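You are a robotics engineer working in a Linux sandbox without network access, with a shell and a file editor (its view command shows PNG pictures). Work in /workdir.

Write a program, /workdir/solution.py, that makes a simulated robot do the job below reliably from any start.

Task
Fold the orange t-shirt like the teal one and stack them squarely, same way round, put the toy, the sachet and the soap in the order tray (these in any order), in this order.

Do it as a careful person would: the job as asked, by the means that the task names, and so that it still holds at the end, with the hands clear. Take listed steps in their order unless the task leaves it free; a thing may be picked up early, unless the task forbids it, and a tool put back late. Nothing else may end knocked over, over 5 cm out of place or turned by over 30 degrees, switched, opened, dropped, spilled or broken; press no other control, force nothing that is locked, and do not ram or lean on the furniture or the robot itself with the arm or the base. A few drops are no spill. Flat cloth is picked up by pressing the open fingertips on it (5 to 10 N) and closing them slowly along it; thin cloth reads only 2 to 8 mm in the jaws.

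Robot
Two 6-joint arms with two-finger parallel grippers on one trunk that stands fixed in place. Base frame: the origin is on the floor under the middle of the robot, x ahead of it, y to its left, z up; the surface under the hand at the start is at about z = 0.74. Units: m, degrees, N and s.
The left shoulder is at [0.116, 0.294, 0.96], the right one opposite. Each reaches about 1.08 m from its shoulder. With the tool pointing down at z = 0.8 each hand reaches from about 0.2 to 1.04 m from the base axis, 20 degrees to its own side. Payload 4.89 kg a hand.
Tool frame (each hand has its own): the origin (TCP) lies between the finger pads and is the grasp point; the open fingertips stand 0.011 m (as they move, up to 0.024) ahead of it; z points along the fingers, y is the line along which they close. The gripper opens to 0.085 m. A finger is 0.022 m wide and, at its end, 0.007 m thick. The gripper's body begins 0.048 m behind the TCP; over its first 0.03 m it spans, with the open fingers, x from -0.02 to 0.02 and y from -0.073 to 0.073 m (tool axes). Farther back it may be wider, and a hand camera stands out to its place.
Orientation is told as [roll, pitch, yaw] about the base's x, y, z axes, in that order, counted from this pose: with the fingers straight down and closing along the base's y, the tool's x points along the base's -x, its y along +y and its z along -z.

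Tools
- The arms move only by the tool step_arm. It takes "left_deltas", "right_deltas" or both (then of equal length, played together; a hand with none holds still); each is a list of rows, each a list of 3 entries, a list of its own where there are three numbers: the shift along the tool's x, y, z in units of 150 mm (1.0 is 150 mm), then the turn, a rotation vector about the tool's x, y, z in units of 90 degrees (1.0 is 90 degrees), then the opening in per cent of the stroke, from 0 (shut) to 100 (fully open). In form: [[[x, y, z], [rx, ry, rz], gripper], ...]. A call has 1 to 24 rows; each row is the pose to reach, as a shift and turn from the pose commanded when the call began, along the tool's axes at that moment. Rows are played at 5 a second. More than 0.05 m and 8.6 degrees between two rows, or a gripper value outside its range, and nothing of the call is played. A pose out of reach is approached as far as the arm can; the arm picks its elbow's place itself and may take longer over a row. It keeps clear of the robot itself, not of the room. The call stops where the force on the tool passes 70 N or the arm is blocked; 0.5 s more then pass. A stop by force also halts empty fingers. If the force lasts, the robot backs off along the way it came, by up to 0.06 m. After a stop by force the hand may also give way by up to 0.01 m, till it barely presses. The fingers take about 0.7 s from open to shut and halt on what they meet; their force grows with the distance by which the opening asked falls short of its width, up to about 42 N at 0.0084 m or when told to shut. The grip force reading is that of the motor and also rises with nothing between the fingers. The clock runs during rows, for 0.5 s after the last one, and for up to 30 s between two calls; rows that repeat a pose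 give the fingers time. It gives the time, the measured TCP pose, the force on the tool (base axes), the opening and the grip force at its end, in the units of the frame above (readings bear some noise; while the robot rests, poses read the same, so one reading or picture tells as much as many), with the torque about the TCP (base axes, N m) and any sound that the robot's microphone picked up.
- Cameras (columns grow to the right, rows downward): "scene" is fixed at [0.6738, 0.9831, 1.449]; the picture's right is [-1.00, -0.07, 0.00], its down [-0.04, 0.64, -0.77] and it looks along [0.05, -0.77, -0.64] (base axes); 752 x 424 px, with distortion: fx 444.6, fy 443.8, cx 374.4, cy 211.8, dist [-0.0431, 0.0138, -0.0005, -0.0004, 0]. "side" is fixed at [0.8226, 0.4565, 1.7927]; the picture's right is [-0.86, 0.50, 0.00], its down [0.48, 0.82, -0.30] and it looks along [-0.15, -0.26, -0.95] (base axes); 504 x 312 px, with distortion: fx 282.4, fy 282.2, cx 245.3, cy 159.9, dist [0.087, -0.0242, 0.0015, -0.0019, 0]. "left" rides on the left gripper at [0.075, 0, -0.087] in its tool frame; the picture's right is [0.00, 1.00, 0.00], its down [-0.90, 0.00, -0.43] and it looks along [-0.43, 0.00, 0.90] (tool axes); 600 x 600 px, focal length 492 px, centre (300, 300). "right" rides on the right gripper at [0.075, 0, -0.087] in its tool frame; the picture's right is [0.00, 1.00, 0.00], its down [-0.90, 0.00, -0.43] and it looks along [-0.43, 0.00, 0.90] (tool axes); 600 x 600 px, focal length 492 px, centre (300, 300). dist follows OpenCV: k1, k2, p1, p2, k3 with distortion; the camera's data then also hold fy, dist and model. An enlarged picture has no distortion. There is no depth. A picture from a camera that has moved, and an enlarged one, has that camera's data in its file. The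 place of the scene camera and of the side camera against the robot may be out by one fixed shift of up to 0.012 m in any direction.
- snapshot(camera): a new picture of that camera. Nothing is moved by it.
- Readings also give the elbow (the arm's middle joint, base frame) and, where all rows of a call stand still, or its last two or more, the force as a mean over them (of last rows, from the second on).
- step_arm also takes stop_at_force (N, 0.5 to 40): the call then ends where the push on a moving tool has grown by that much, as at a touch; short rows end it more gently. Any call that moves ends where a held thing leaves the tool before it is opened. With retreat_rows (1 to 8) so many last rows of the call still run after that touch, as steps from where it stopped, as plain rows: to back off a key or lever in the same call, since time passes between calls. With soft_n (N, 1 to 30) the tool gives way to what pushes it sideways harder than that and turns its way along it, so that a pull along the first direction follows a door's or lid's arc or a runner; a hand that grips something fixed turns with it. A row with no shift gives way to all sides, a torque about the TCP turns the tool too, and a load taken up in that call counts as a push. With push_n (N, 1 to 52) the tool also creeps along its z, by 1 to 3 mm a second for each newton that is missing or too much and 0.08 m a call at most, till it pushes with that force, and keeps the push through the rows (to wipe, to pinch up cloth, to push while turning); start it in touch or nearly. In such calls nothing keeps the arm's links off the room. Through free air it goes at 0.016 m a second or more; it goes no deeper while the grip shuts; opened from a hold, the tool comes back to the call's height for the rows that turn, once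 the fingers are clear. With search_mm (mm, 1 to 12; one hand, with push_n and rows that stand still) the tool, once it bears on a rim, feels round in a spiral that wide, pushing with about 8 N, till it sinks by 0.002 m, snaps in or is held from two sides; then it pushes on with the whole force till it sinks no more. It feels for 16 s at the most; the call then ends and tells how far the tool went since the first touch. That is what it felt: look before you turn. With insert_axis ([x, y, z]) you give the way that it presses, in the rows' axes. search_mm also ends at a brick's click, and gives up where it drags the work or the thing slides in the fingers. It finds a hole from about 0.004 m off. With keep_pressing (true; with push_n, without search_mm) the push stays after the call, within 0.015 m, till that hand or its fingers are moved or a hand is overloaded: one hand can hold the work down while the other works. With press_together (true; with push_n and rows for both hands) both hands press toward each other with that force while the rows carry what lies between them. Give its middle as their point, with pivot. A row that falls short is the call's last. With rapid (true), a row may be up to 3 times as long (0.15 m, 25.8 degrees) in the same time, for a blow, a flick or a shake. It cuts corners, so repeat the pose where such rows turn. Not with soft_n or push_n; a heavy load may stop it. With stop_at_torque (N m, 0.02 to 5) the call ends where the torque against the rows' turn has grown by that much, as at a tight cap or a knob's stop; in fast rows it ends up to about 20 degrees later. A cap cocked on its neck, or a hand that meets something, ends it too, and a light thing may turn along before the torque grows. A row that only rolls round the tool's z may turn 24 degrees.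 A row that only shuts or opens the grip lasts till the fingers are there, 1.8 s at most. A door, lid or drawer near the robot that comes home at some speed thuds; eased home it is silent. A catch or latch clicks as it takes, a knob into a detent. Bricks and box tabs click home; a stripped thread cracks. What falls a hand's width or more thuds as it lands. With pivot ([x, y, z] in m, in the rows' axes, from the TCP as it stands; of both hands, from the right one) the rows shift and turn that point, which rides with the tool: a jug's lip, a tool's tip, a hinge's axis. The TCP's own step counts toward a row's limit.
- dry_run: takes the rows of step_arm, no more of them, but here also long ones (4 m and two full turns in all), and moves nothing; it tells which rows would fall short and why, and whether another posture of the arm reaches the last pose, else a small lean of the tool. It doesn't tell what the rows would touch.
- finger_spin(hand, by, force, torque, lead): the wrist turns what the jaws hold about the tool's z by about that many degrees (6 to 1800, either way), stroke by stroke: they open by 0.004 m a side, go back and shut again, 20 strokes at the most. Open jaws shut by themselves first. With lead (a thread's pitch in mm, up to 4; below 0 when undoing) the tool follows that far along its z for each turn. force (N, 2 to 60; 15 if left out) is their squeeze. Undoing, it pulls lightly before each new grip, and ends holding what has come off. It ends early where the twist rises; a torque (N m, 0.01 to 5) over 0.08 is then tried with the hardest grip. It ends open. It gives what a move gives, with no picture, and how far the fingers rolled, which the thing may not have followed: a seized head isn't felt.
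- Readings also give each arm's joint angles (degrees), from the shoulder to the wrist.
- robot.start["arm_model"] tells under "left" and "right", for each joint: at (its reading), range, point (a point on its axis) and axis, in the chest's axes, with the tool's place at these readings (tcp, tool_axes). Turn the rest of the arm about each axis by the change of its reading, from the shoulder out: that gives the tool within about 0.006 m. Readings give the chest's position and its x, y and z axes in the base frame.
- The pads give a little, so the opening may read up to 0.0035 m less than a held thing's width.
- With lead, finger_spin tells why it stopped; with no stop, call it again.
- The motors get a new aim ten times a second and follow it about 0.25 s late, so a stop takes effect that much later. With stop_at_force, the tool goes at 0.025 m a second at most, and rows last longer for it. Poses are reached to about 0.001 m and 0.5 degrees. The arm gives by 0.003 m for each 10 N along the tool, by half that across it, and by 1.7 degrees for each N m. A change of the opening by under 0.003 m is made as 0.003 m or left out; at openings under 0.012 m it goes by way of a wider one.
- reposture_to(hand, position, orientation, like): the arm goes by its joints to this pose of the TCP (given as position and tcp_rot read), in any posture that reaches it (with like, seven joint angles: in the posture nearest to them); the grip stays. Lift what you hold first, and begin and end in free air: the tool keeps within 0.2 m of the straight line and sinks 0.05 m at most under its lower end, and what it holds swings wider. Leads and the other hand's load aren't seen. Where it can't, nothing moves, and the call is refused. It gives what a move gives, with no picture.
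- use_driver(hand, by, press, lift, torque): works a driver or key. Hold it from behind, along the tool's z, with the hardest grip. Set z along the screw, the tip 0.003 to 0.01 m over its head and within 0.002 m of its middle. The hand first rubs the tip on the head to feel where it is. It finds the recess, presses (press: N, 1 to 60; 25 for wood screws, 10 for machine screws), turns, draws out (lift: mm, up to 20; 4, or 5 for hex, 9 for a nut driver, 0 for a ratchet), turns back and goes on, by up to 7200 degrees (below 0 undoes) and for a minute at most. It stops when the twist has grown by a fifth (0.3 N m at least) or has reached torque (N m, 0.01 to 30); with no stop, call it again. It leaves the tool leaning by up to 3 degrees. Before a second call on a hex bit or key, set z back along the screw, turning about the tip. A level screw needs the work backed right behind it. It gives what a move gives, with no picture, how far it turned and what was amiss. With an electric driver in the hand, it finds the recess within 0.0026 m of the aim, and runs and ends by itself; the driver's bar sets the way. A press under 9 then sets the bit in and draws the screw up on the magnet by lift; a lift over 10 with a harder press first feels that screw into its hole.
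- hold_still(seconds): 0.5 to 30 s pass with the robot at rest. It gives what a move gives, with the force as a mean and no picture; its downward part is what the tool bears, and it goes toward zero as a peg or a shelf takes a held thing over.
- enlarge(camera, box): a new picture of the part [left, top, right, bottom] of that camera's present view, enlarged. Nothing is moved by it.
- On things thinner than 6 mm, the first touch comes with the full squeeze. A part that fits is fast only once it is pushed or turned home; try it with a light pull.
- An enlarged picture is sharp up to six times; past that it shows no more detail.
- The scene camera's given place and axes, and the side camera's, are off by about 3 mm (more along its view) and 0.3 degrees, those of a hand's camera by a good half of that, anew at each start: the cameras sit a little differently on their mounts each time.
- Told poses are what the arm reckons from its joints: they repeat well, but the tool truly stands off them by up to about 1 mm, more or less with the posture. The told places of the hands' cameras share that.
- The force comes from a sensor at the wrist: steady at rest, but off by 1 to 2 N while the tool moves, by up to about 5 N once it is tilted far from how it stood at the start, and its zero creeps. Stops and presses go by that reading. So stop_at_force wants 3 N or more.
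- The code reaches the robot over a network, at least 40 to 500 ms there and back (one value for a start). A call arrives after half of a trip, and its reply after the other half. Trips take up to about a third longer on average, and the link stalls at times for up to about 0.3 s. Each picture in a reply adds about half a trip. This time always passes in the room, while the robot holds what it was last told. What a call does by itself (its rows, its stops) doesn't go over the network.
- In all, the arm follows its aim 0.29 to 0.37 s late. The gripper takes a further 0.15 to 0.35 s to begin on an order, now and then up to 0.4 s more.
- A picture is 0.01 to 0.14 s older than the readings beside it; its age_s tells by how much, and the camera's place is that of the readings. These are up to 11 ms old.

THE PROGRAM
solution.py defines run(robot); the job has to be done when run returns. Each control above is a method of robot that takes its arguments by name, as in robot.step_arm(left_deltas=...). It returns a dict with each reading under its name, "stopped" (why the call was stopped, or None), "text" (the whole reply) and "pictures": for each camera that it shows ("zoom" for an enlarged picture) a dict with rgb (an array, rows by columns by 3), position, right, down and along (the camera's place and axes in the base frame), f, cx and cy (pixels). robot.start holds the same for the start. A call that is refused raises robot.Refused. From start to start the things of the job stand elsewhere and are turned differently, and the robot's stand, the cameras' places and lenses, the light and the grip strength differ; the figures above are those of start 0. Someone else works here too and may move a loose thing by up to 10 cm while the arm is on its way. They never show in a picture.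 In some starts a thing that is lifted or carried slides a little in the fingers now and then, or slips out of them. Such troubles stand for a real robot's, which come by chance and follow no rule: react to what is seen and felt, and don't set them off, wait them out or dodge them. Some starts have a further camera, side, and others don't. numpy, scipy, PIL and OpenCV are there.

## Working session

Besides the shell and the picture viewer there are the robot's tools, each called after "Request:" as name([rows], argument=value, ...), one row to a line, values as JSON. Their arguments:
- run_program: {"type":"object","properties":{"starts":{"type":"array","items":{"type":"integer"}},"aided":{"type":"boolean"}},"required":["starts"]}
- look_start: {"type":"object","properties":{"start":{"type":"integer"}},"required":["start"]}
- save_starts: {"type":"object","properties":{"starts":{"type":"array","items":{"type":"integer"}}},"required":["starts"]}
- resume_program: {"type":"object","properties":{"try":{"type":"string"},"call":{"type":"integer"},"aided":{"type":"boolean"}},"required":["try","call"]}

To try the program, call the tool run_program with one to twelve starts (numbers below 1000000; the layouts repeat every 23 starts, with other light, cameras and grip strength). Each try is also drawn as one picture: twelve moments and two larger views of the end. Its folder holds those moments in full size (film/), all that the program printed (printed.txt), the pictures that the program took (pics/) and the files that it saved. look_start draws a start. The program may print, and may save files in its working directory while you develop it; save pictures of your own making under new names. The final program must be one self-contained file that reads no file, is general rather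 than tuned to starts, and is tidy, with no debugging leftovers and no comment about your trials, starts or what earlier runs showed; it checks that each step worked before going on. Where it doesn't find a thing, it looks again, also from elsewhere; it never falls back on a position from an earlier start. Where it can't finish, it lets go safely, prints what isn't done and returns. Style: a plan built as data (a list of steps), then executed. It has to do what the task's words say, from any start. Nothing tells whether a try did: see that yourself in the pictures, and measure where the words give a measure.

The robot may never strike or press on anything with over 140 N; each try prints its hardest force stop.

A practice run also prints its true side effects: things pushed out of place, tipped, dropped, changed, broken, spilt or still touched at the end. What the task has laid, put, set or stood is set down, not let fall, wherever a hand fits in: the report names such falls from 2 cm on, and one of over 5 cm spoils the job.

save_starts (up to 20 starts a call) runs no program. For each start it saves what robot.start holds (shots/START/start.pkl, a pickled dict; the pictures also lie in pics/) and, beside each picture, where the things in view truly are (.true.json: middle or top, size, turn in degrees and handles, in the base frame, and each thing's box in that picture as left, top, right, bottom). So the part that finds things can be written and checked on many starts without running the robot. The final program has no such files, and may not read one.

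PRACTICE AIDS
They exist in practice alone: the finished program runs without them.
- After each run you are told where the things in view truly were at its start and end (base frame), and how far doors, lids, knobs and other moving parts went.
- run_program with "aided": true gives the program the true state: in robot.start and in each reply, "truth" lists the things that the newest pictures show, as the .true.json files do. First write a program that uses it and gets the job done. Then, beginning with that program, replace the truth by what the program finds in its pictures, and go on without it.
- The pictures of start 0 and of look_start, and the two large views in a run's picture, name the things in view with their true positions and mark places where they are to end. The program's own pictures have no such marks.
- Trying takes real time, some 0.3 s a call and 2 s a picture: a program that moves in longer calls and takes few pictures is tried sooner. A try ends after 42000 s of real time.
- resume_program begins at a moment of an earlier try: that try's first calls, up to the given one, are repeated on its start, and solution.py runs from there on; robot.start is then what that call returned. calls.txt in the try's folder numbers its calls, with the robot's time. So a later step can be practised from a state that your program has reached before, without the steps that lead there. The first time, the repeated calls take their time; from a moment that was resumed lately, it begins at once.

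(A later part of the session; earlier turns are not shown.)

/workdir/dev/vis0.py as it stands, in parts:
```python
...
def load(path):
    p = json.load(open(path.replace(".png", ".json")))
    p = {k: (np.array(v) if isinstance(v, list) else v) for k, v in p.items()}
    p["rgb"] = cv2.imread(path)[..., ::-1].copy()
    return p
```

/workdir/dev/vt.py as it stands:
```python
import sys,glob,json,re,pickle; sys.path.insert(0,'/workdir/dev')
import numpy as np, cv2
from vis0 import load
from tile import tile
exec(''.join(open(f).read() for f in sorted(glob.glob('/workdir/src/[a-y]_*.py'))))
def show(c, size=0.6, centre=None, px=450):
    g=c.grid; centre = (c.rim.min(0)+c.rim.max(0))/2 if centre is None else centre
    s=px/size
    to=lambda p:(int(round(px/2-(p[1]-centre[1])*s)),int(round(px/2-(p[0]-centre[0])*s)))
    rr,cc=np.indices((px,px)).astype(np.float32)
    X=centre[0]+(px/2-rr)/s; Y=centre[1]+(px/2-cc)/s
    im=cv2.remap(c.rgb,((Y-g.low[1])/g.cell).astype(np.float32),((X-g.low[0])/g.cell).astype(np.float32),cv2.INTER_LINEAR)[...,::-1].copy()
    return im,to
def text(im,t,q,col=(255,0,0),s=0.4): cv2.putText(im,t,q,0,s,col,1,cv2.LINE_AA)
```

```bash
cd /workdir; cat dev/devkit.py dev/e5.py dev/e4.py dev/m5.py dev/mock.py dev/build.sh dev/looks.py dev/big.py; ls runs | head -100
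```

```text
# development helpers: logging wrapper round the robot
import time, os, re, pickle, traceback
START = int(re.search(r'start(\d+)', os.getcwd()).group(1)) if 'start' in os.getcwd() else -1
EDGES = {0: .42, 1: .57, 2: .22, 3: .52, 4: .37, 5: .27, 6: .47, 7: .37, 8: .37, 9: .42, 10: .47, 11: .42}
def log(*a):
    with open('log.txt', 'a') as f:
        print(*[np.round(x, 3) if isinstance(x, (np.ndarray, float, np.floating)) else x for x in a], file=f)
class Logged:
    def __init__(self, robot):
        self._r = robot; self.start = robot.start; self.Refused = robot.Refused; self.n = 0; self.t0 = time.time(); self.truth = robot.start.get('truth'); self.t = 0
    def __getattr__(self, name):
        f = getattr(self._r, name)
        def call(**k):
            t0 = time.time(); r = f(**k); self.n += 1
            self.t = r.get('t') or self.t
            if r.get('truth'): self.truth = r['truth']
            if name == 'step_arm':
                rows = len(k.get('left_deltas') or k.get('right_deltas'))
                s = ' | '.join(f"{h[0]} {np.round(r[h+'_position'],3).tolist()} {[round(x) for x in r[h+'_tcp_rot']]} F{r[h+'_contact_force']} w{r[h+'_width']} g{r[h+'_grasp_force']}" for h in ('left', 'right') if h + '_deltas' in k)
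                extra = [l for l in r['text'].split('\n') if l.strip() and not re.match(r'(t:|left_|right_|chest|left joints|right joints)', l)]
                log(f"[{self.n}] {rows}r t={r['t']} real={time.time()-t0:.0f} {s} {'STOP ' + r['stopped'][:90] if r['stopped'] else ''} {extra if extra and not r['stopped'] else ''}".replace(', ', ','))
            elif name in ('snapshot', 'enlarge'):
                log(f"[{self.n}] {name} {k.get('camera')} t={r.get('t')} real={time.time()-t0:.0f}")
                if k.get('camera') in ('scene', 'right'): self.say()
            elif name != 'dry_run':
                log(f"[{self.n}] {name} real={time.time()-t0:.0f} {r['text'][:300]}")
            return r
        return call
    def thing(self, name='orange t-shirt'):
        for t in self.truth or []:
            if t['name'] == name: return t
    def say(self):
        t = self.thing()
        if t: log('   TRUTH', t.get('own_corners'), 'neck', t.get('neck'), 'open', t.get('lies_open'), 'top', t.get('top_z'))
ROUNDS = 5
FLANK_AREA = 0.10 if START in (0, 1) else 0.121
FOLD_END, HALF_EDGE, CARRY_END, CARRY_EDGE = [
    ('hem', 0, 'fold', 0), ('hem', 1, 'fold', 0), ('collar', 1, 'open', 0), ('collar', 0, 'fold', 0),
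    ('hem', 1, 'open', 0), ('collar', 1, 'fold', 0), ('hem', 0, 'fold', 0), ('collar', 0, 'open', 0),
    ('hem', 0, 'open', 0), ('hem', 1, 'fold', 0), ('collar', 1, 'open', 0), ('hem', 1, 'open', 1)][START % 12]
CARRY_LEAN = 0.0

class Job:
    def __init__(self, robot):
        self.R = Logged(robot); self.arms = Arms(self.R); self.seen = {}; self.tray = self.pile = self.frame = None; self.released = []

def run(robot):
    J = Job(robot); A = J.arms
    global JOB; JOB = J
    try:
        A.hurry({'right': [(vec(0.5, -0.3, 1.15), tool(), 100)]})
        find_pile(J)
        side = J.pile.corners()[:, 0].min()
        J.edge, J.near, J.left = side - 0.03, max(side - 0.005, 0.42), min(J.pile.corners()[:, 1].min() - 0.06, 0.12)
        log('near', J.near, 'left', J.left)
        for step in (open_shirt, fold_near_side, fold_in_half, stack):
            log('STEP', step.__name__)
            step(J)
        print('done')
    except Trouble as e:
        log('TROUBLE', e); print(e)
    except Exception:
        log(traceback.format_exc()); print('EXC')
class Job:
    def __init__(self, robot):
        self.R = Logged(robot); self.arms = Arms(self.R); self.seen = {}; self.tray = None

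def run(robot):
    J = Job(robot); A = J.arms
    try:
        if START % 23 in (1, 3):
            for x in (1.08, 1.09, 1.10, 1.11, 1.12, 1.13):
                a = tool(-10, 40); p = vec(x, 0.22, 0.77)
                log('DRY', x, arm_shape('left', p, a)[0], J.R.dry_run(left_deltas=[A.row('left', (p, a, 50))])['text'][:160])
        A.hurry({'right': [(vec(0.5, -0.4, 1.1), tool(), 100)]})
        box, pic = measure(A, 'teal', 0.5)
        t = J.R.thing('folded teal t-shirt')
        log('PILE', box.centre - np.array(t['centre'][:2]), wrap(box.yaw - t['yaw'], 90), box.length, box.width, [round(1000 * collar_marks(pic, box, box.yaw + k)) for k in (0, 90, 180, 270)])
        for name, wish in (('soap', (0.034, -0.003)), ('sachet', (-0.035, 0.034)), ('toy', (-0.028, -0.041))):
            for k in range(3):
                try:
                    put_in_tray(J, name, wish); break
                except Trouble as e:
                    print(e); log('TROUBLE', e); A.move({'left': [(None, None, 70)]})
        print(list(survey_tray(J)))
    except Exception:
        log(traceback.format_exc()); print('EXC')
# whole pipeline on a kinematic mock with drawn pictures
import sys; sys.path.insert(0,'/workdir/dev')
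from mock import *
import cv2,re
def camera(m,h):
    a=m.a[h]; n=lambda v:np.array(v)/np.linalg.norm(v)
    return dict(position=m.p[h]+a@np.array([0.075,0,-0.087]),right=a@np.array([0,1.,0]),down=a@n([-.9,0,-.43]),along=a@n([-.43,0,.9]),f=492.,cx=300.,cy=300.,rgb=np.full((600,600,3),170,np.uint8))
def draw(ns,p,poly,z,col):
    poly=np.vstack([np.linspace(a,b,8,endpoint=False) for a,b in zip(poly,np.roll(poly,-1,0))])
    u,v,d=ns['project'](p,np.c_[poly,np.full(len(poly),z)]); k=d>0.02
    if k.sum()>2: cv2.fillPoly(p['rgb'],[np.clip(np.c_[u,v][k]*8,-1e5,1e5).astype(np.int32)],col,cv2.LINE_AA,3)
half=[(0.43,0),(0.436,0.035),(0.45,0.056),(0.40,0.17),(0.345,0.264),(0.252,0.218),(0.265,0.178),(0,0.173)]
def shirt(far=1,near=1):
    def side(f): return half if f else half[:3]+[(0.428,0.1075),(0,0.1075)]
    return np.array(side(far)+[(t,-l) for t,l in side(near)[:0:-1]])
def main(st):
    ns=setup(st); S=dict(poly=None,stage='heap')
    way,across,vec=ns['way'],ns['across'],ns['vec']
    def wrapf(name,after):
        f=ns[name]
        def g(*a,**k):
            r=f(*a,**k); after(*a); return r
        ns[name]=g
    def put(P,o,a,n): S['poly']=o+P[:,:1]*a+P[:,1:]*n
    def after_spread(J,hold,kind):
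        L,R=J.released; J.R._r.taut=0.32
        if kind=='corners':
            a=way(90); put(shirt(0,1)*[1,1],L-0.45*a-0.056*way(0),a,way(0)); S['stage']='r1'
            P=np.array(half[:3]+[(0,0.056)]+[(t,-l) for t,l in half[:0:-1]]); put(P,L-0.45*a-0.056*way(0),a,way(0))
        else:
            a=way(18); n=way(108); put(shirt(1,0),L-0.335*a-0.25*n,a,n); S['stage']='r2'
    wrapf('spread',after_spread)
    def after_drape(J,hold,cuff): f=J.frame; S['f']=(f.origin-0.1075*f.out,f.along,f.out); put(shirt(0,1),*S['f']); S['stage']='d'
    wrapf('drape',after_drape)
    def after_fold(*a):
        if S['stage']=='d': put(shirt(0,0),*S['f']); S['stage']='strip'
        else:
            P=shirt(0,0); P[:,0]=np.maximum(P[:,0],0.214)
            if ns['FOLD_END']!='hem': P[:,0]=0.428-P[:,0]
            put(P,*S['f']); S['stage']='packet'
    wrapf('fold_over',after_fold)
    def pic(m,cam):
        if cam=='scene': return {}
        p=camera(m,cam); th={t['name']:t for t in m.start['truth']}
        def rect(t,l,w,yaw):
            c=np.array(t.get('centre',t.get('top'))[:2]); a=way(yaw)*l/2; b=across(way(yaw))*w/2; return np.array([c+a+b,c+a-b,c-a-b,c-a+b])
        t=th['folded teal t-shirt']; draw(ns,p,rect(t,.23,.205,t['yaw']+90),0.771,(40,130,130))
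        if S['poly'] is None:
            c=np.array(th['orange t-shirt']['centre'][:2]); S['poly']=c+np.array([(0.1,0.1),(0.05,-0.02),(-0.02,-0.1),(-0.1,-0.05),(-0.05,0.08)])
        if S['stage']=='packet' and cam=='left' and m.t>S.get('tp',1e9)+8 and m.p['left'][2]>1: draw(ns,p,rect(t,.23,.205,t['yaw']+90),0.79,(200,100,40))
        if S['stage']=='packet': S.setdefault('tp',m.t)
        draw(ns,p,S['poly'],0.743,(200,100,40))
        if S['stage'] in('r1','r2'): c=S['poly'].mean(0); draw(ns,p,c+0.02*np.array([(1,1),(1,-1),(-1,-1),(-1,1)]),0.743,(230,230,230))
        return p
    m=Mock(st,pic,ns); ns['run'](m)
    L=[l for l in open('log.txt') if not l.startswith(('DRY','   TR'))]
    if len(sys.argv)==2: print(''.join(l[:230].rstrip()+'\n' for l in L if 'snapshot' not in l))
    else:
        for l in L:
            if l.startswith(('STEP',)): print(l.split()[1],end='; ')
            if 'REACH' in l or 'GAP' in l: print('\n  ',l[:12],l[l.rfind("['"):].strip()[:120])
            if l.startswith(('TROUBLE','HOLD','STACK ')) or 'Error' in l or 'File' in l: print(re.sub(r'\[\[.*\]\]','',l.strip())[:70],end='; ')
        print('\n==',st,round(m.t))
for st in map(int,sys.argv[1:]): main(st)
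"""kinematic stand-in for the robot; pictures come from a callback"""
import sys,os,pickle,json,glob,numpy as np
from scipy.spatial.transform import Rotation as Ro
sys.path.insert(0,'/workdir/dev'); from vis0 import load
DOWN=np.diag([-1.,1,-1])
class Mock:
    class Refused(Exception): pass
    def __init__(s,start,pic,ns):
        s.start=pickle.load(open(f'/workdir/shots/{start}/start.pkl','rb')); s.pic=pic; s.ns=ns
        th={}
        for f in glob.glob(f'/workdir/shots/{start}/pics/*.true.json'):
            for t in json.load(open(f))['things']: th[t['name']]=t
        s.start['truth']=list(th.values()); s.t=0
        s.p={h:np.array(s.start[h+'_position']) for h in('left','right')}
        s.a={h:Ro.from_euler('xyz',s.start[h+'_tcp_rot'],degrees=True).as_matrix()@DOWN for h in s.p}
        s.o={h:100 for h in s.p}
    def reply(s,**k):
        r=dict(stopped=None,text='',t=round(s.t,1),pictures={},truth=s.start['truth']); r.update(k)
        for h in s.p:
            r[h+'_position']=s.p[h].round(4).tolist(); r[h+'_tcp_rot']=Ro.from_matrix(s.a[h]@DOWN).as_euler('xyz',degrees=True).tolist()
            r[h+'_width']=max(0.004,round(s.o[h]*0.00085,4)); r[h+'_contact_force']=[0,0,0]; r[h+'_grasp_force']=0
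        return r
    def dry_run(s,**k): return s.reply()
    def hold_still(s,seconds): s.t+=seconds; return s.reply()
    def step_arm(s,left_deltas=None,right_deltas=None,rapid=False,stop_at_force=None,**k):
        D={h:d for h,d in(('left',left_deltas),('right',right_deltas)) if d}
        n=len(list(D.values())[0]); assert 1<=n<=24 and all(len(d)==n for d in D.values())
        p0={h:s.p[h].copy() for h in D}; a0={h:s.a[h].copy() for h in D}; warn=[]; stopped=None
        for i in range(n):
            for h,d in D.items():
                p=p0[h]+a0[h]@np.array(d[i][0])*0.15; a=a0[h]@Ro.from_rotvec(np.array(d[i][1])*90,degrees=True).as_matrix()
                m=3 if rapid else 1
                assert np.linalg.norm(p-s.p[h])<=0.05*m and np.degrees(Ro.from_matrix(s.a[h].T@a).magnitude())<=8.6*m,('row too long',h,i)
                s.p[h],s.a[h],s.o[h]=p,a,d[i][2]
                st,cl,ro=s.ns['arm_shape'](h,p,a)
                if st>0.815 or st<0.2 or abs(ro)>172 or cl<0.3: warn.append(f'REACH {h} row {i} {st:.3f} {cl:.2f} {ro:.0f}')
            g=s.ns['gap_between'](*[(s.p[h],s.a[h],s.o[h]) for h in('left','right')])
            if g<0.01: warn.append(f'GAP row {i} {g:.3f}')
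            if stop_at_force and len(D)==2 and np.linalg.norm(s.p['left']-s.p['right'])>getattr(s,'taut',0.44): stopped='force'; break
        s.t+=0.2*n+0.8
        return s.reply(text='\n'.join(warn[:3]),stopped=stopped)
    def snapshot(s,camera):
        s.t+=0.3
        return s.reply(pictures={camera:s.pic(s,camera)})
def setup(start):
    d=f'/tmp/mock/000_start{start}'; os.makedirs(d,exist_ok=True); os.chdir(d)
    if os.path.exists('log.txt'): os.remove('log.txt')
    ns={}; exec(compile(open('/workdir/solution.py').read(),'solution.py','exec'),ns); return ns
#!/bin/bash
# build.sh experiment.py : core + devkit + experiment
cd /workdir; cat src/[a-y]_*.py dev/devkit.py "$1" > solution.py; python3 -m py_compile solution.py && date
# looks.py RUN starts... : top views of a run with the pinches chosen
exec(open('/workdir/dev/vt.py').read())
run=sys.argv[1]; cols=int(sys.argv[2]); px=int(sys.argv[3]); ims=[]
G=Grid((0.2,-0.8),(1.3,0.3),0.0015)
for s in sys.argv[4:]:
    d=f'/workdir/runs/{run}_start{s}'; L=open(d+'/log.txt').read().split('\n')
    for f in sorted(glob.glob(d+'/pics/*_right.png'))[1:]:
        p=load(f)
        if p['position'][2]<1.25: continue
        c=Cloth(p,G,0.743)
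        if c.rim is None: continue
        im,to=show(c,0.66,px=px); text(im,f'{s}:{f[-13:-10]} {c.area:.3f}',(4,14),(0,0,255),0.5)
        for t in c.tips():
            cv2.line(im,to(t.point),to(t.point+0.015*t.out),(255,0,0),1); text(im,f'{t.quality:.1f}'[1:],to(t.point+0.025*t.out+vec(-.005,0.01)))
        ims.append(im)
tile(ims,'/workdir/dev/t.png',cols,px)
# big.py cols px size run:start:n[:cam] ...
exec(open('/workdir/dev/vt.py').read())
cols=int(sys.argv[1]); px=int(sys.argv[2]); size=float(sys.argv[3]); ims=[]
G=Grid((0.2,-0.8),(1.3,0.6),0.001)
for a in sys.argv[4:]:
    r,s,n=a.split(':')[:3]
    f=glob.glob(f'/workdir/runs/{r}_start{s}/pics/{int(n):03d}_*.png')[0]
    c=Cloth(load(f),G,0.743); im,to=show(c,size,px=px); text(im,a,(4,14),(0,0,255),0.5)
    for x in np.arange(0.2,1.3,0.1):
        for y in np.arange(-0.8,0.6,0.1):
            q=to((x,y)); cv2.drawMarker(im,q,(255,0,0),cv2.MARKER_CROSS,5,1)
        text(im,f'{x:.1f}',(2,to((x,0))[1]))
    for y in np.arange(-0.8,0.6,0.1): text(im,f'{y:.1f}',(to((0,y))[0]-10,px-4))
    ims.append(im)
tile(ims,'/workdir/dev/t.png',cols,px)
002_start0
003_start0
003_start1
004_start0
004_start1
004_start10
004_start11
004_start2
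004_start3
004_start4
004_start5
004_start6
004_start7
004_start8
004_start9
005_start0
005_start1
005_start10
005_start11
005_start2
005_start3
005_start4
005_start5
005_start6
005_start7
005_start8
005_start9
007_start0
007_start1
007_start10
007_start3
007_start6
007_start9
008_start0
008_start1
008_start10
008_start11
008_start2
008_start3
008_start4
008_start5
008_start6
008_start7
008_start8
008_start9
009_start0
009_start1
009_start10
009_start11
009_start2
009_start3
009_start4
009_start5
009_start6
009_start7
009_start8
009_start9
```

```bash
cd /workdir; python3 dev/looks.py 009 6 260 1 5 7 9 11; ls runs/009_start5 runs/009_start5/pics; cat runs/009_start5/log.txt | cut -c1-260
```

```text
runs/009_start5:
calls.txt
film
film.png
log.txt
pics
printed.txt
solution.py

runs/009_start5/pics:
000_left.json
000_left.png
000_right.json
000_right.png
000_scene.json
000_scene.png
000_side.json
000_side.png
003_left.json
003_left.png
006_left.json
006_left.png
008_left.json
008_left.png
010_right.json
010_right.png
013_right.json
013_right.png
015_left.json
015_left.png
016_right.json
016_right.png
028_right.json
028_right.png
031_left.json
031_left.png
032_right.json
032_right.png
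043_right.json
043_right.png
046_left.json
046_left.png
047_right.json
047_right.png
058_right.json
058_right.png
061_left.json
061_left.png
062_right.json
062_right.png
066_scene.json
066_scene.png
068_scene.json
068_scene.png
074_right.json
074_right.png
077_left.json
077_left.png
078_right.json
078_right.png
085_right.json
085_right.png
087_left.json
087_left.png
088_right.json
088_right.png
096_right.json
096_right.png
098_left.json
098_left.png
102_left.json
102_left.png
103_right.json
103_right.png
106_scene.json
106_scene.png
108_scene.json
108_scene.png
110_scene.json
110_scene.png
115_left.json
115_left.png
[1] 3r t=2.2 real=5 r [0.501,-0.299,1.15] [0,0,0] F[-0.5,-0.1,-0.5] w0.0852 g0.1  
[2] 3r t=3.8 real=3 l [0.704,0.335,1.178] [0,15,-7] F[-0.4,-0.3,-0.4] w0.0852 g0.0  
[3] snapshot left t=None real=1
[4] 2r t=5.1 real=2 l [0.579,0.399,1.179] [0,26,-2] F[-0.2,-0.2,-1.0] w0.0852 g0.0  
[5] snapshot left t=None real=2
[6] 2r t=6.5 real=3 l [0.468,0.327,1.13] [0,26,-13] F[-1.0,-0.5,-0.6] w0.0852 g0.1  
[7] snapshot left t=None real=1
PILE [0.436 0.333] 4.257
near 0.42 left 0.12
STEP open_shirt
[8] 3r t=8.9 real=4 l [0.45,0.3,1.08] [0,0,0] F[0.2,-0.4,0.3] w0.0852 g0.1 | r [0.47,-0.161,1.33] [0,0,0] F[0.3,0.1,0.0] w0.0852 g0.0  
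[9] snapshot right t=None real=1
   TRUTH [[0.476, -0.085, 0.742], [0.542, -0.146, 0.754], [0.572, -0.016, 0.741], [0.515, -0.179, 0.741]] neck [0.65, -0.059, 0.743] open 0.19 top 0.824
LOOK area 0.033 print 0.0
[10] 3r t=11.6 real=5 l [0.549,0.419,1.081] [0,0,0] F[-0.3,0.2,-0.4] w0.0852 g0.1 | r [0.547,-0.106,1.05] [0,0,0] F[0.0,-0.2,-0.1] w0.0852 g0.0  
[11] snapshot right t=None real=2
   TRUTH [[0.476, -0.085, 0.742], [0.542, -0.146, 0.754], [0.572, -0.016, 0.741], [0.515, -0.179, 0.741]] neck [0.65, -0.059, 0.743] open 0.19 top 0.824
tips [([0.442, -0.16], 120, 0.06), ([0.69, -0.044], 70, 0.81), ([0.592, 0.013], 118, 0.24), ([0.54, 0.002], 104, 0.62), ([0.477, -0.077], 107, 0.53)]
HOLD corners None [[0.69, -0.044], [0.477, -0.077]] [-140, -50]
[12] 8r t=15.6 real=8 l [0.68,-0.054,0.834] [0,0,-140] F[-0.3,-0.1,0.1] w0.0335 g0.0 | r [0.486,-0.087,0.836] [0,-5,-50] F[0.0,0.2,0.1] w0.0345 g0.1  
[13] snapshot left t=None real=1
[14] snapshot right t=None real=1
   TRUTH [[0.476, -0.085, 0.742], [0.542, -0.146, 0.754], [0.572, -0.016, 0.741], [0.515, -0.179, 0.741]] neck [0.65, -0.059, 0.743] open 0.19 top 0.824
[15] 4r t=22.7 real=370 l [0.678,-0.054,0.766] [0,0,-140] F[-0.2,-0.2,2.7] w0.0056 g4.7 | r [0.488,-0.085,0.768] [0,-5,-50] F[0.7,-0.1,7.7] w0.0048 g5.4  
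[16] 17r t=27.9 real=197 l [0.38,-0.079,1.182] [0,0,-90] F[-0.5,0.1,-0.3] w0.0052 g4.1 | r [0.381,-0.279,1.182] [0,0,90] F[0.2,0.2,0.0] w0.0023 g24.6  
[17] 5r t=34.3 real=155 l [0.379,0.054,1.183] [0,0,-90] F[0.6,-2.8,0.0] w0.0052 g3.2 | r [0.381,-0.414,1.183] [0,0,90] F[-0.4,2.8,-0.3] w0.0023 g24.4 STOP stopped in row 4 (left hand): the force on the tool changed by as much as was asked; the c 
taut 0.454
[18] 15r t=38.1 real=99 l [0.851,0.048,0.778] [0,0,-90] F[-0.6,-2.0,0.4] w0.0052 g3.9 | r [0.849,-0.409,0.776] [0,0,90] F[-0.5,1.6,0.5] w0.0023 g24.8  
[19] 1r t=39.6 real=43 l [0.851,0.048,0.777] [0,0,-90] F[0.1,-0.1,0.0] w0.0384 g0.1 | r [0.849,-0.409,0.775] [0,0,90] F[0.0,-0.1,0.6] w0.0384 g0.1  
[20] 2r t=40.7 real=8 l [0.852,0.047,0.857] [0,0,-90] F[0.3,-0.4,-0.9] w0.0384 g0.0 | r [0.849,-0.408,0.854] [0,0,90] F[0.1,0.2,-0.4] w0.0384 g0.1  
[21] 7r t=43.9 real=6 l [0.451,0.303,1.079] [0,0,0] F[0.0,-0.3,-0.2] w0.0848 g0.0 | r [0.469,-0.158,1.329] [0,0,0] F[0.1,0.2,0.3] w0.0852 g0.0  
[22] snapshot right t=None real=2
   TRUTH [[0.629, -0.362, 0.742], [0.762, -0.366, 0.744], [0.668, -0.067, 0.766], [0.618, -0.074, 0.746]] neck [0.839, 0.04, 0.745] open 0.63 top 0.772
LOOK area 0.116 print 0.0
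tips [([0.534, -0.303], 91, 0.92), ([0.883, -0.375], 97, 0.76), ([0.871, 0.059], 56, 1.0), ([0.601, -0.087], 105, 0.63)]
HOLD corners None [[0.601, -0.087], [0.534, -0.303]] [17, 14]
[23] 6r t=46.7 real=5 l [0.615,-0.083,0.836] [0,0,17] F[0.3,-0.2,-0.2] w0.0345 g0.1 | r [0.549,-0.3,0.835] [0,0,14] F[-0.3,0.0,0.3] w0.0335 g0.1  
[24] snapshot left t=None real=2
[25] snapshot right t=None real=1
   TRUTH [[0.629, -0.362, 0.742], [0.762, -0.366, 0.744], [0.668, -0.067, 0.766], [0.618, -0.074, 0.746]] neck [0.839, 0.04, 0.745] open 0.63 top 0.772
[26] 4r t=50.6 real=89 l [0.617,-0.083,0.766] [0,0,17] F[-0.1,0.2,4.4] w0.0032 g25.6 | r [0.546,-0.3,0.766] [0,0,14] F[-0.5,-0.4,5.0] w0.0023 g24.7  
[27] 21r t=55.6 real=265 l [0.378,-0.074,1.181] [0,0,-90] F[1.0,-0.4,-0.8] w0.0032 g24.7 | r [0.382,-0.284,1.183] [0,0,90] F[0.0,0.1,-0.3] w0.0023 g24.9  
[28] 5r t=61.3 real=290 l [0.379,0.04,1.182] [0,0,-90] F[0.0,-2.4,-1.0] w0.0032 g24.9 | r [0.381,-0.398,1.184] [0,0,90] F[0.1,2.7,-0.1] w0.0023 g24.8 STOP stopped in row 4 (right hand): the force on the tool changed by as much as was asked; the  
taut 0.423
[29] 15r t=65.0 real=186 l [0.85,0.032,0.777] [0,0,-90] F[-0.4,-1.6,0.0] w0.0032 g25.0 | r [0.849,-0.391,0.775] [0,0,90] F[-0.5,1.8,0.5] w0.0023 g25.0  
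[30] 1r t=66.5 real=73 l [0.85,0.032,0.776] [0,0,-90] F[-0.1,-0.1,0.5] w0.0384 g0.1 | r [0.85,-0.39,0.774] [0,0,90] F[-0.1,0.1,0.4] w0.0384 g0.0  
[31] 2r t=67.7 real=32 l [0.85,0.032,0.856] [0,0,-90] F[0.4,0.0,-0.1] w0.038 g0.1 | r [0.849,-0.39,0.854] [0,0,90] F[0.4,-0.1,-0.8] w0.0384 g0.0  
[32] 7r t=70.7 real=9 l [0.451,0.3,1.081] [0,0,0] F[0.0,0.1,0.0] w0.0852 g0.0 | r [0.473,-0.16,1.33] [0,0,0] F[0.0,-0.2,0.3] w0.0852 g0.0  
[33] snapshot right t=None real=2
   TRUTH [[0.766, -0.35, 0.746], [0.643, -0.338, 0.742], [0.479, -0.215, 0.741], [0.857, 0.003, 0.753]] neck [0.609, 0.005, 0.746] open 0.68 top 0.775
LOOK area 0.125 print 0.0
tips [([0.459, -0.227], 90, 0.98), ([0.538, -0.252], 108, 0.55), ([0.551, -0.297], 108, 0.55), ([0.863, -0.398], 89, 0.79), ([0.87, 0.022], 62, 0.16), ([0.666, 0.03], 115, 0.49), ([0.574, -0.001], 122, 0.19)]
HOLD corners None [[0.666, 0.03], [0.459, -0.227]] [-86, 37]
[34] 6r t=74.5 real=9 l [0.667,0.016,0.834] [0,0,-85] F[0.1,0.2,0.0] w0.0335 g0.0 | r [0.469,-0.218,0.835] [0,0,37] F[0.1,0.1,0.2] w0.0341 g0.0  
[35] snapshot left t=None real=2
[36] snapshot right t=None real=2
   TRUTH [[0.766, -0.35, 0.746], [0.643, -0.338, 0.742], [0.479, -0.215, 0.741], [0.857, 0.003, 0.753]] neck [0.609, 0.005, 0.746] open 0.68 top 0.775
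[37] 4r t=81.6 real=392 l [0.666,0.01,0.767] [0,0,-86] F[0.1,0.0,4.4] w0.0044 g3.8 | r [0.472,-0.218,0.766] [0,0,37] F[0.7,-0.1,5.4] w0.0032 g23.9  
[38] 16r t=85.6 real=185 l [0.38,-0.038,1.183] [0,0,-90] F[0.3,-0.1,-0.6] w0.0029 g25.0 | r [0.382,-0.32,1.183] [0,0,90] F[0.3,0.3,-0.2] w0.0032 g23.9  
[39] 4r t=88.1 real=125 l [0.379,-0.001,1.183] [0,0,-90] F[0.1,-2.2,-0.5] w0.0032 g24.7 | r [0.381,-0.357,1.183] [0,0,90] F[0.1,3.0,0.0] w0.0032 g24.4 STOP stopped in row 2 (left hand): the force on the tool changed by as much as was asked; the c 
taut 0.341
[40] 15r t=91.9 real=173 l [0.85,-0.008,0.778] [0,0,-90] F[-0.4,-1.7,0.7] w0.0032 g24.8 | r [0.849,-0.353,0.775] [0,0,90] F[-1.0,1.3,0.6] w0.0032 g24.0  
[41] 1r t=94.3 real=91 l [0.852,-0.008,0.776] [0,0,-90] F[-0.6,-0.6,-0.4] w0.038 g0.1 | r [0.849,-0.352,0.775] [0,0,90] F[-0.3,0.0,0.4] w0.0384 g0.1  
[42] 2r t=95.4 real=27 l [0.852,-0.008,0.856] [0,0,-90] F[0.2,0.0,-0.1] w0.038 g0.1 | r [0.85,-0.353,0.855] [0,0,90] F[-0.4,-0.1,0.3] w0.0384 g0.1  
[43] 7r t=98.6 real=7 l [0.452,0.3,1.081] [0,0,0] F[-0.1,0.1,0.2] w0.0852 g0.0 | r [0.472,-0.16,1.329] [0,0,0] F[-0.2,0.0,-0.1] w0.0848 g0.0  
[44] snapshot right t=None real=1
   TRUTH [[0.524, -0.141, 0.745], [0.528, -0.386, 0.742], [0.877, -0.316, 0.744], [0.727, -0.032, 0.741]] neck [0.867, -0.042, 0.752] open 0.74 top 0.779
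LOOK area 0.137 print 72.97
tips [([0.529, -0.392], 100, 0.69), ([0.809, -0.322], 83, 0.68), ([0.891, -0.328], 96, 0.75), ([0.9, -0.082], 103, 0.2), ([0.871, 0.002], 83, 0.34), ([0.492, -0.072], 125, 0.25)]
HOLD flank right [[0.529, -0.392], [0.891, -0.328]] [71, 123]
[45] 8r t=102.8 real=9 l [0.534,-0.374,0.836] [0,10,70] F[-0.2,0.2,0.5] w0.0345 g0.0 | r [0.881,-0.313,0.835] [0,0,123] F[-0.2,0.0,0.4] w0.0345 g0.1  
[46] snapshot left t=None real=2
[47] snapshot right t=None real=2
   TRUTH [[0.524, -0.141, 0.745], [0.528, -0.386, 0.742], [0.877, -0.316, 0.744], [0.727, -0.032, 0.741]] neck [0.867, -0.042, 0.752] open 0.74 top 0.779
[48] 4r t=105.7 real=78 l [0.537,-0.372,0.768] [0,10,71] F[-0.4,0.4,4.7] w0.0016 g24.7 | r [0.88,-0.318,0.766] [0,0,123] F[0.3,0.4,2.8] w0.0029 g25.0  
[49] 18r t=111.0 real=254 l [0.335,-0.018,1.263] [0,0,-15] F[-0.1,-0.4,-0.4] w0.0016 g24.8 | r [0.422,-0.356,1.264] [0,0,38] F[0.1,0.5,-0.4] w0.0023 g24.6  
[50] snapshot scene t=None real=5
   TRUTH [[0.324, -0.003, 0.928], [0.323, -0.008, 1.219], [0.423, -0.354, 1.244], [0.44, -0.215, 0.775]] neck [0.462, -0.372, 0.975] open 0.17 top 1.265
[51] 14r t=115.6 real=128 l [0.775,0.095,0.926] [0,0,-15] F[0.5,-0.7,0.3] w0.0016 g24.9 | r [0.859,-0.243,0.925] [0,0,37] F[-0.2,0.4,0.3] w0.0023 g24.7  
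[52] snapshot scene t=None real=5
   TRUTH [[0.574, 0.076, 0.742], [0.768, 0.11, 0.883], [0.861, -0.241, 0.905], [0.488, -0.199, 0.743]] neck [0.727, -0.321, 0.742] open 0.66 top 0.927
[53] 10r t=119.4 real=208 l [0.737,0.114,0.777] [0,0,-44] F[-0.2,-0.1,0.2] w0.0016 g25.0 | r [0.651,-0.226,0.778] [0,0,9] F[0.4,-0.1,0.6] w0.0023 g24.6  
[54] 1r t=120.9 real=41 l [0.737,0.114,0.776] [0,0,-44] F[0.1,-0.1,0.0] w0.0387 g0.0 | r [0.651,-0.226,0.778] [0,0,9] F[0.2,0.1,0.2] w0.0384 g0.0  
[55] 2r t=122.0 real=32 l [0.737,0.115,0.856] [0,0,-44] F[0.0,-0.2,-0.8] w0.0387 g0.1 | r [0.65,-0.226,0.857] [0,0,9] F[0.4,0.2,0.2] w0.0384 g0.0  
[56] 6r t=124.9 real=7 l [0.452,0.3,1.082] [0,0,0] F[0.3,-0.3,-0.1] w0.0852 g0.1 | r [0.471,-0.159,1.329] [0,0,0] F[-0.1,0.1,-0.1] w0.0852 g0.0  
[57] snapshot right t=None real=2
   TRUTH [[0.574, 0.076, 0.742], [0.766, 0.123, 0.742], [0.649, -0.217, 0.753], [0.488, -0.199, 0.743]] neck [0.725, -0.322, 0.742] open 0.61 top 0.776
LOOK area 0.111 print 0.0
READY stray 0.005 neck [ 0.43 -0.08] cuff [ 0.295 -0.333] hem [ 0.021 -0.264] moved [0.018 0.019] turn 0.454
STEP fold_near_side
[58] 6r t=129.3 real=8 l [0.554,0.068,0.834] [0,0,-53] F[0.4,-0.3,-0.2] w0.0341 g0.1 | r [0.494,-0.195,0.835] [0,0,8] F[0.1,-0.1,0.2] w0.0341 g0.0  
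[59] snapshot left t=None real=2
[60] snapshot right t=None real=1
   TRUTH [[0.574, 0.076, 0.742], [0.766, 0.123, 0.742], [0.649, -0.217, 0.753], [0.488, -0.199, 0.743]] neck [0.725, -0.322, 0.742] open 0.61 top 0.776
[61] 4r t=132.2 real=66 l [0.556,0.058,0.767] [0,0,-53] F[0.4,0.5,4.5] w0.0029 g24.4 | r [0.495,-0.196,0.766] [0,0,8] F[0.7,0.2,2.6] w0.0036 g24.6  
[62] 13r t=135.6 real=131 l [0.652,0.06,0.775] [0,0,-26] F[-0.4,0.1,1.0] w0.0029 g25.5 | r [0.716,-0.196,0.785] [0,0,35] F[-0.3,0.3,0.4] w0.0036 g24.2  
[63] 1r t=137.1 real=64 l [0.652,0.06,0.775] [0,0,-26] F[0.1,0.1,0.5] w0.038 g0.1 | r [0.716,-0.196,0.785] [0,0,35] F[0.1,0.1,0.4] w0.0384 g0.0  
[64] 2r t=138.3 real=36 l [0.652,0.06,0.855] [0,0,-26] F[-0.2,0.2,-0.9] w0.038 g0.0 | r [0.716,-0.196,0.865] [0,0,35] F[0.1,-0.3,-0.3] w0.0384 g0.0  
[65] 6r t=140.6 real=8 l [0.451,0.3,1.081] [0,0,0] F[-0.4,-0.1,0.2] w0.0852 g0.0 | r [0.47,-0.161,1.33] [0,0,0] F[-0.4,-0.4,0.1] w0.0852 g0.0  
[66] snapshot right t=None real=1
   TRUTH [[0.652, 0.076, 0.749], [0.764, 0.123, 0.742], [0.653, -0.212, 0.747], [0.704, -0.207, 0.759]] neck [0.724, -0.321, 0.742] open 0.43 top 0.796
LOOK area 0.078 print 0.0
STRIP want 0.207 widths [0.196 0.17 ] stray 0.005 0.005 length 0.431
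STEP fold_in_half
[67] 8r t=143.4 real=5 l [0.661,-0.315,0.838] [0,-30,1] F[0.4,-0.3,1.1] w0.038 g0.1 | r [0.792,-0.299,0.836] [0,0,0] F[0.1,0.2,0.4] w0.038 g0.2  
[68] snapshot left t=None real=1
[69] snapshot right t=None real=1
   TRUTH [[0.652, 0.076, 0.749], [0.764, 0.123, 0.742], [0.653, -0.212, 0.747], [0.704, -0.207, 0.759]] neck [0.724, -0.321, 0.742] open 0.43 top 0.796
[70] 4r t=147.5 real=172 l [0.659,-0.315,0.769] [0,-30,1] F[0.4,0.2,5.6] w0.0023 g25.1 | r [0.792,-0.3,0.769] [0,0,1] F[-1.8,-0.5,8.8] w0.0036 g24.6  
[71] 21r t=152.7 real=220 l [0.64,0.119,0.78] [-5,-15,-11] F[2.7,-0.8,1.7] w0.002 g25.2 | r [0.784,0.105,0.781] [-3,3,-12] F[-1.8,-1.2,3.8] w0.0036 g24.4  
[72] 1r t=154.8 real=102 l [0.64,0.119,0.779] [-5,-15,-11] F[0.5,0.1,0.8] w0.038 g0.0 | r [0.785,0.105,0.78] [-3,3,-12] F[-0.2,-0.2,0.7] w0.0384 g0.1  
[73] 2r t=156.1 real=45 l [0.631,0.124,0.858] [-5,-15,-11] F[0.9,0.1,0.9] w0.0384 g0.0 | r [0.787,0.106,0.859] [-2,3,-12] F[0.2,-0.2,0.2] w0.0384 g0.0  
[74] 7r t=159.4 real=17 l [0.451,0.299,1.081] [0,0,0] F[0.2,0.0,-0.2] w0.0852 g0.1 | r [0.474,-0.156,1.333] [0,0,0] F[-0.6,-0.1,0.4] w0.0852 g0.0  
[75] snapshot right t=None real=1
   TRUTH [[0.657, 0.099, 0.749], [0.774, 0.137, 0.742], [0.674, 0.04, 0.772], [0.665, -0.04, 0.751]] neck [0.71, 0.125, 0.765] open 0.23 top 0.804
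LOOK area 0.035 print 11.79
PACKET run -0.044 0.174 reach -0.212 0.006 line 0.198 area 0.035
STEP stack
[76] 2r t=161.8 real=4 l [0.466,0.327,1.129] [0,26,-13] F[-0.7,-0.7,-1.1] w0.0852 g0.1  
[77] snapshot left t=None real=1
PILE [0.436 0.333] 5.456
[78] 2r t=163.2 real=2 l [0.449,0.3,1.08] [0,0,0] F[0.6,-0.2,0.5] w0.0852 g0.1  
STACK [[0.614, -0.061], [0.788, -0.072]] [38, 128] turn -77.206 length 0.226
[79] 7r t=166.3 real=6 l [0.628,-0.051,0.831] [0,-20,38] F[0.0,0.1,-0.3] w0.0664 g0.0 | r [0.775,-0.056,0.831] [0,0,128] F[0.1,-0.2,0.4] w0.0668 g0.1  
[80] snapshot left t=None real=2
[81] snapshot right t=None real=1
   TRUTH [[0.657, 0.099, 0.749], [0.774, 0.137, 0.742], [0.674, 0.04, 0.772], [0.665, -0.04, 0.751]] neck [0.71, 0.125, 0.765] open 0.23 top 0.804
[82] 4r t=170.7 real=161 l [0.628,-0.053,0.768] [0,-20,38] F[5.3,-0.7,14.4] w0.0092 g24.7 | r [0.775,-0.056,0.77] [0,-1,128] F[-6.7,-2.1,22.4] w0.0088 g24.7  
[83] 10r t=173.4 real=131 l [0.644,0.106,0.985] [-15,-6,39] F[6.1,-1.0,-0.5] w0.0085 g22.9 | r [0.79,0.093,0.98] [-8,0,127] F[-5.2,0.1,0.1] w0.0075 g23.6  
[84] snapshot scene t=None real=5
   TRUTH [[0.669, 0.136, 0.801], [0.797, 0.114, 0.79], [0.694, 0.152, 0.879], [0.69, 0.118, 0.931]] neck [0.728, 0.169, 0.831] open 0.11 top 0.999
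[85] 13r t=177.1 real=111 l [0.546,0.404,1.041] [0,0,-40] F[0.7,-4.5,-0.2] w0.0072 g21.3 | r [0.571,0.262,1.038] [0,-4,51] F[-0.8,4.0,0.0] w0.0072 g22.1  
[86] snapshot scene t=None real=5
   TRUTH [[0.585, 0.399, 0.854], [0.599, 0.256, 0.845], [0.6, 0.375, 0.925], [0.569, 0.371, 0.981]] neck [0.624, 0.344, 0.883] open 0.1 top 1.053
[87] 13r t=180.6 real=131 l [0.344,0.385,0.816] [-4,6,-40] F[4.3,-3.2,10.2] w0.0075 g21.6 | r [0.36,0.239,0.814] [2,-8,50] F[0.9,4.8,3.4] w0.0072 g22.5  
[88] snapshot scene t=None real=7
   TRUTH [[0.509, 0.403, 0.798], [0.55, 0.241, 0.779], [0.464, 0.369, 0.808], [0.391, 0.345, 0.786]] neck [0.512, 0.343, 0.813] open 0.24 top 0.836
[89] 1r t=184.1 real=134 l [0.344,0.385,0.819] [-4,6,-40] F[0.2,-0.7,0.2] w0.0664 g0.1 | r [0.36,0.241,0.815] [3,-9,50] F[0.1,0.1,0.1] w0.0664 g0.0  
[90] 2r t=186.1 real=53 l [0.348,0.384,0.892] [-4,7,-40] F[0.1,0.1,-0.1] w0.0664 g0.1 | r [0.359,0.233,0.891] [2,-8,50] F[-0.2,-0.1,0.2] w0.0664 g0.0  
[91] 7r t=188.2 real=6 l [0.348,0.384,1.011] [-4,7,-40] F[-0.4,0.0,-1.1] w0.0664 g0.0 | r [0.469,-0.299,1.102] [0,0,0] F[0.0,-0.4,0.6] w0.0848 g0.0  
[92] 2r t=189.5 real=3 l [0.466,0.326,1.129] [0,25,-13] F[-0.6,-0.8,-1.2] w0.0852 g0.1  
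[93] snapshot left t=None real=2
STACKED run -0.116 0.115 reach -0.124 0.106 area 0.039
```

View /workdir/dev/t.png

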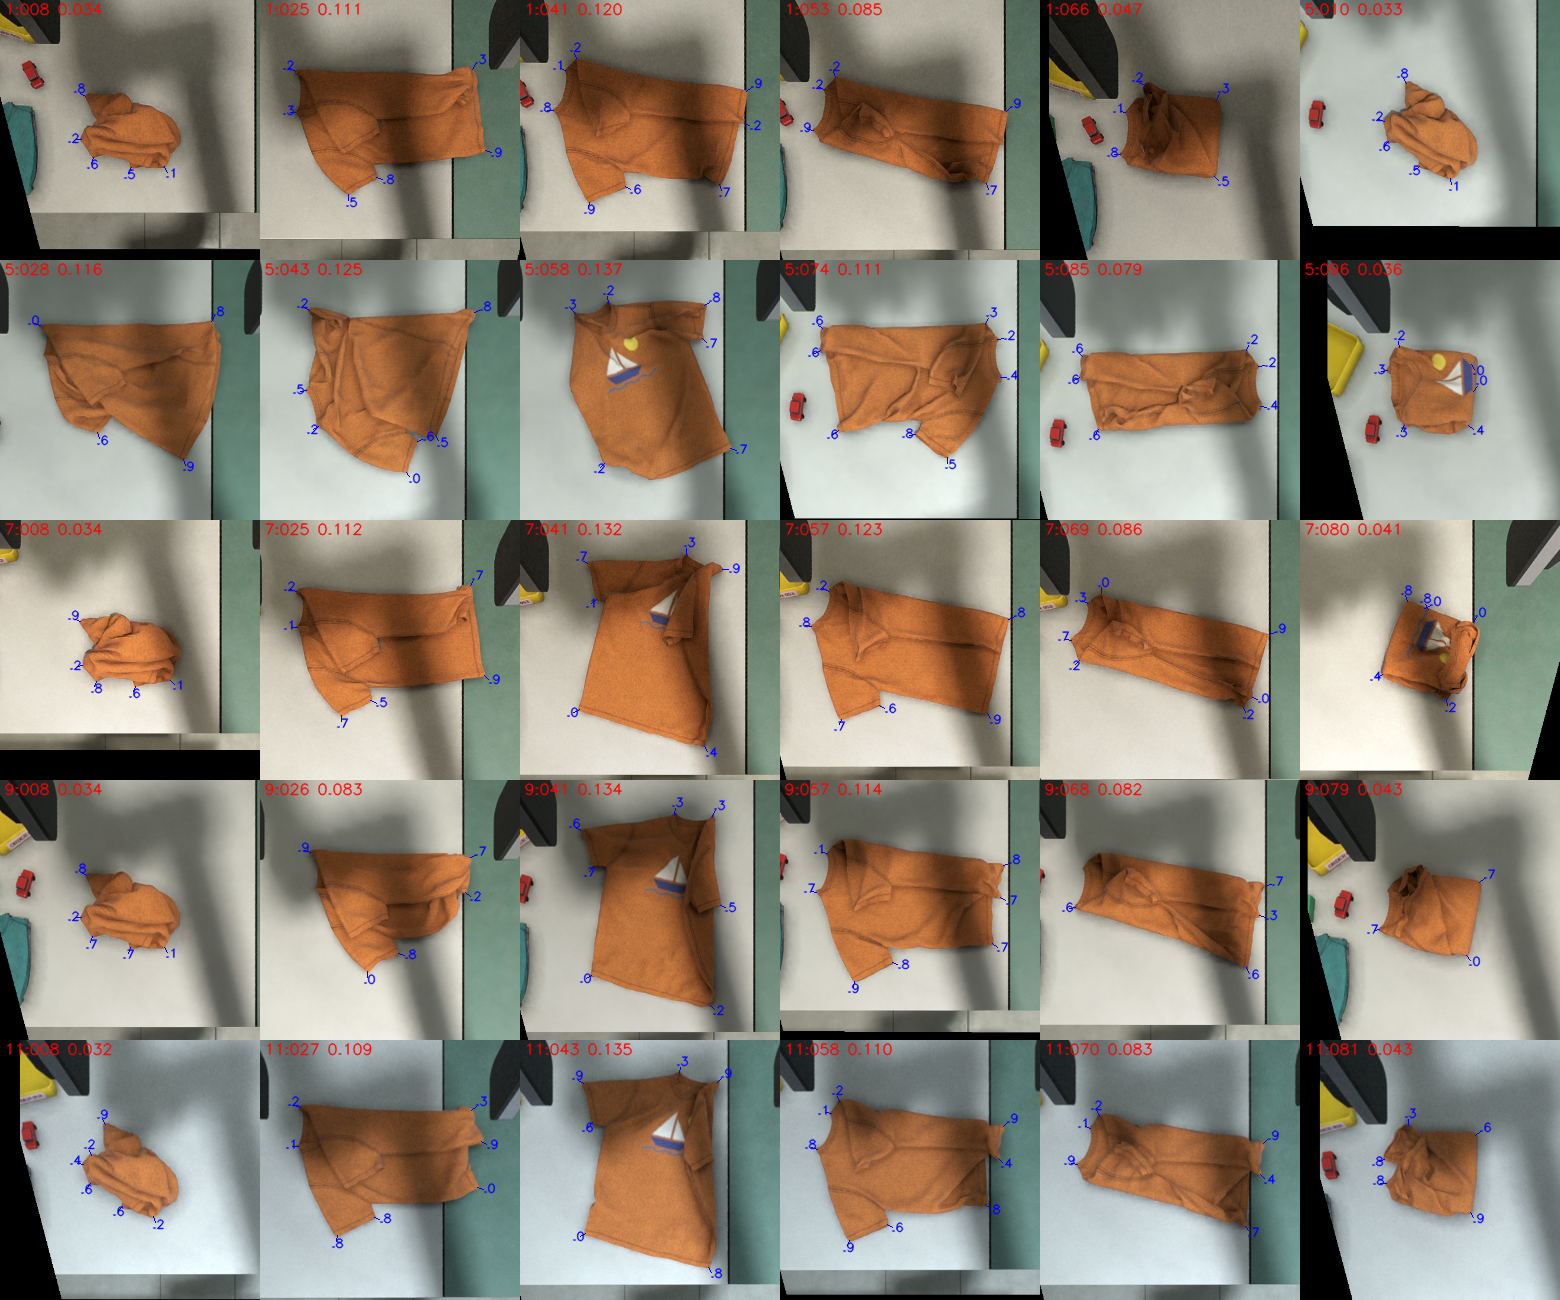

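View /workdir/start0/pics/000_scene.png

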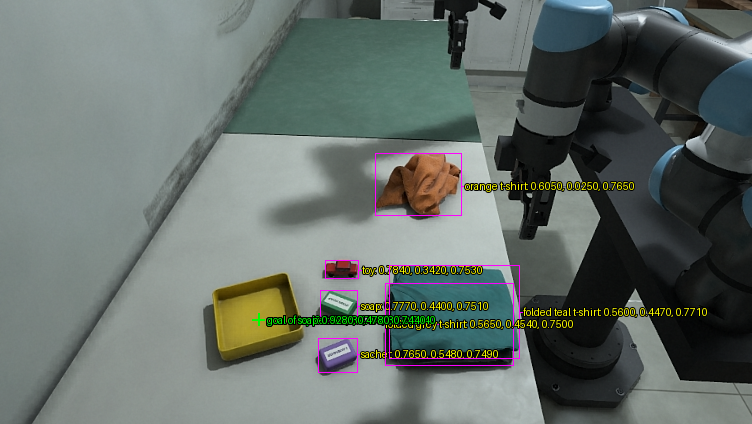

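```bash
cd /workdir; python3 - <<'E'
import json,pickle,numpy as np
d=json.load(open('shots/0/pics/000_scene.true.json'))
for t in d['things']:
    if 'shirt' in t['name']: print(t)
print({k:v for k,v in d.items() if k!='things'})
s=pickle.load(open('shots/0/start.pkl','rb'))
print(s.keys())
for h in ('left','right'):
    print(h, s['arm_model'][h])
E
cat dev/kin.py; cat runs/009_start5/printed.txt; tail -5 runs/009_start5/calls.txt
```

```text
{'name': 'orange t-shirt', 'centre': [0.605, 0.025, 0.765], 'corners': [[0.502, -0.037, 0.752], [0.597, -0.086, 0.756], [0.728, 0.11, 0.744], [0.606, 0.152, 0.756]], 'top_z': 0.824, 'own_corners': [[0.521, 0.04, 0.742], [0.597, -0.007, 0.754], [0.602, 0.127, 0.741], [0.576, -0.044, 0.741]], 'lies_open': 0.19, 'neck': [0.686, 0.099, 0.743], 'box': [375, 153, 461, 215]}
{'name': 'folded teal t-shirt', 'centre': [0.56, 0.447, 0.771], 'size': [0.215, 0.244, 0.021], 'yaw': -87.0, 'tilt': 0, 'foot_top_z': [0.761, 0.781], 'box': [389, 265, 519, 358]}
{'name': 'folded grey t-shirt', 'centre': [0.565, 0.454, 0.75], 'size': [0.215, 0.244, 0.021], 'yaw': -90.0, 'tilt': 0, 'foot_top_z': [0.74, 0.761], 'box': [385, 283, 513, 365]}
{'time_s': 0.0}
dict_keys(['stopped', 'text', 't', 'left_position', 'left_tcp_rot', 'left_contact_force', 'left_wrist_torque', 'left_width', 'left_grasp_force', 'left_joint angles', 'left_elbow', 'right_position', 'right_tcp_rot', 'right_contact_force', 'right_wrist_torque', 'right_width', 'right_grasp_force', 'right_joint angles', 'right_elbow', 'chest position', 'chest axes', 'pictures', 'arm_model'])
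left {'at': [-23.74, -9.37, 0.0, 116.29, 106.94, 90.0, -23.73], 'range': [[-170.0, 170.0], [-95.0, 112.0], [0.0, 0.0], [2.0, 164.0], [-66.0, 273.0], [-170.0, 170.0], [-175.0, 175.0]], 'point': [[0.06, 0.42, 0.0], [0.1156, 0.2937, 0.0], [0.1156, 0.2937, 0.0], [-0.0005, 0.3857, 0.4193], [0.3428, 0.5367, 0.3053], [0.3939, 0.4205, 0.3053], [0.4855, 0.4608, 0.2053]], 'axis': [[0.0, 0.0, -1.0], [-0.4027, 0.9153, 0.0], [0.0, 0.0, 0.0], [-0.4027, 0.9153, 0.0], [0.4027, -0.9153, 0.0], [0.9153, 0.4027, 0.0004], [-0.0004, -0.0001, 1.0]], 'slides': [False, False, False, False, False, False, False], 'tcp': [0.4855, 0.4608, 0.0633], 'tool_axes': [[-1.0, -0.0003, -0.0004], [-0.0003, 1.0, 0.0001], [0.0004, 0.0001, -1.0]]}
right {'at': [27.66, 19.8, 0.0, 74.97, 94.71, 90.02, 27.57], 'range': [[-170.0, 170.0], [-95.0, 112.0], [0.0, 0.0], [2.0, 164.0], [-66.0, 273.0], [-170.0, 170.0], [-175.0, 175.0]], 'point': [[0.06, -0.42, 0.0], [-0.0041, -0.2978, 0.0], [-0.0041, -0.2978, 0.0], [0.1843, -0.347, 0.3999], [0.5303, -0.1656, 0.3672], [0.4713, -0.0531, 0.3672], [0.5598, -0.0068, 0.2671]], 'axis': [[0.0, 0.0, 1.0], [-0.4643, 0.8857, 0.0], [0.0, 0.0, 0.0], [-0.4643, 0.8857, 0.0], [0.4643, -0.8857, 0.0], [-0.8857, -0.4643, 0.0011], [-0.0008, -0.0009, -1.0]], 'slides': [False, False, False, False, False, False, False], 'tcp': [0.5597, -0.0069, 0.1251], 'tool_axes': [[-1.0, -0.0017, 0.0008], [-0.0017, 1.0, -0.0009], [-0.0008, -0.0009, -1.0]]}
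import pickle, numpy as np, math
from scipy.spatial.transform import Rotation as Rot
for s in (0,1,5):
  m=pickle.load(open(f'shots/{s}/start.pkl','rb'))['arm_model']
  for h in ('left','right'):
    a=m[h]; P=np.array(a['point']); A=np.array(a['axis']); tcp=np.array(a['tcp']); T=np.array(a['tool_axes'])
    n=A[1]
    fl=lambda v: v-(v@n)*n
    print(h,'upper',np.linalg.norm(fl(P[3]-P[1])),'fore',np.linalg.norm(fl(P[4]-P[3])),'lat',(P[6]-P[0])@n,'w12',(P[6]-P[4])@A[5],'tool',(tcp-P[5])@T[2], 'sh',fl(P[1]-P[0]).round(4), P[0])
done
89 184.1 s step_arm
90 186.1 s step_arm
91 188.2 s step_arm
92 189.5 s step_arm
93 189.6 s snapshot
```

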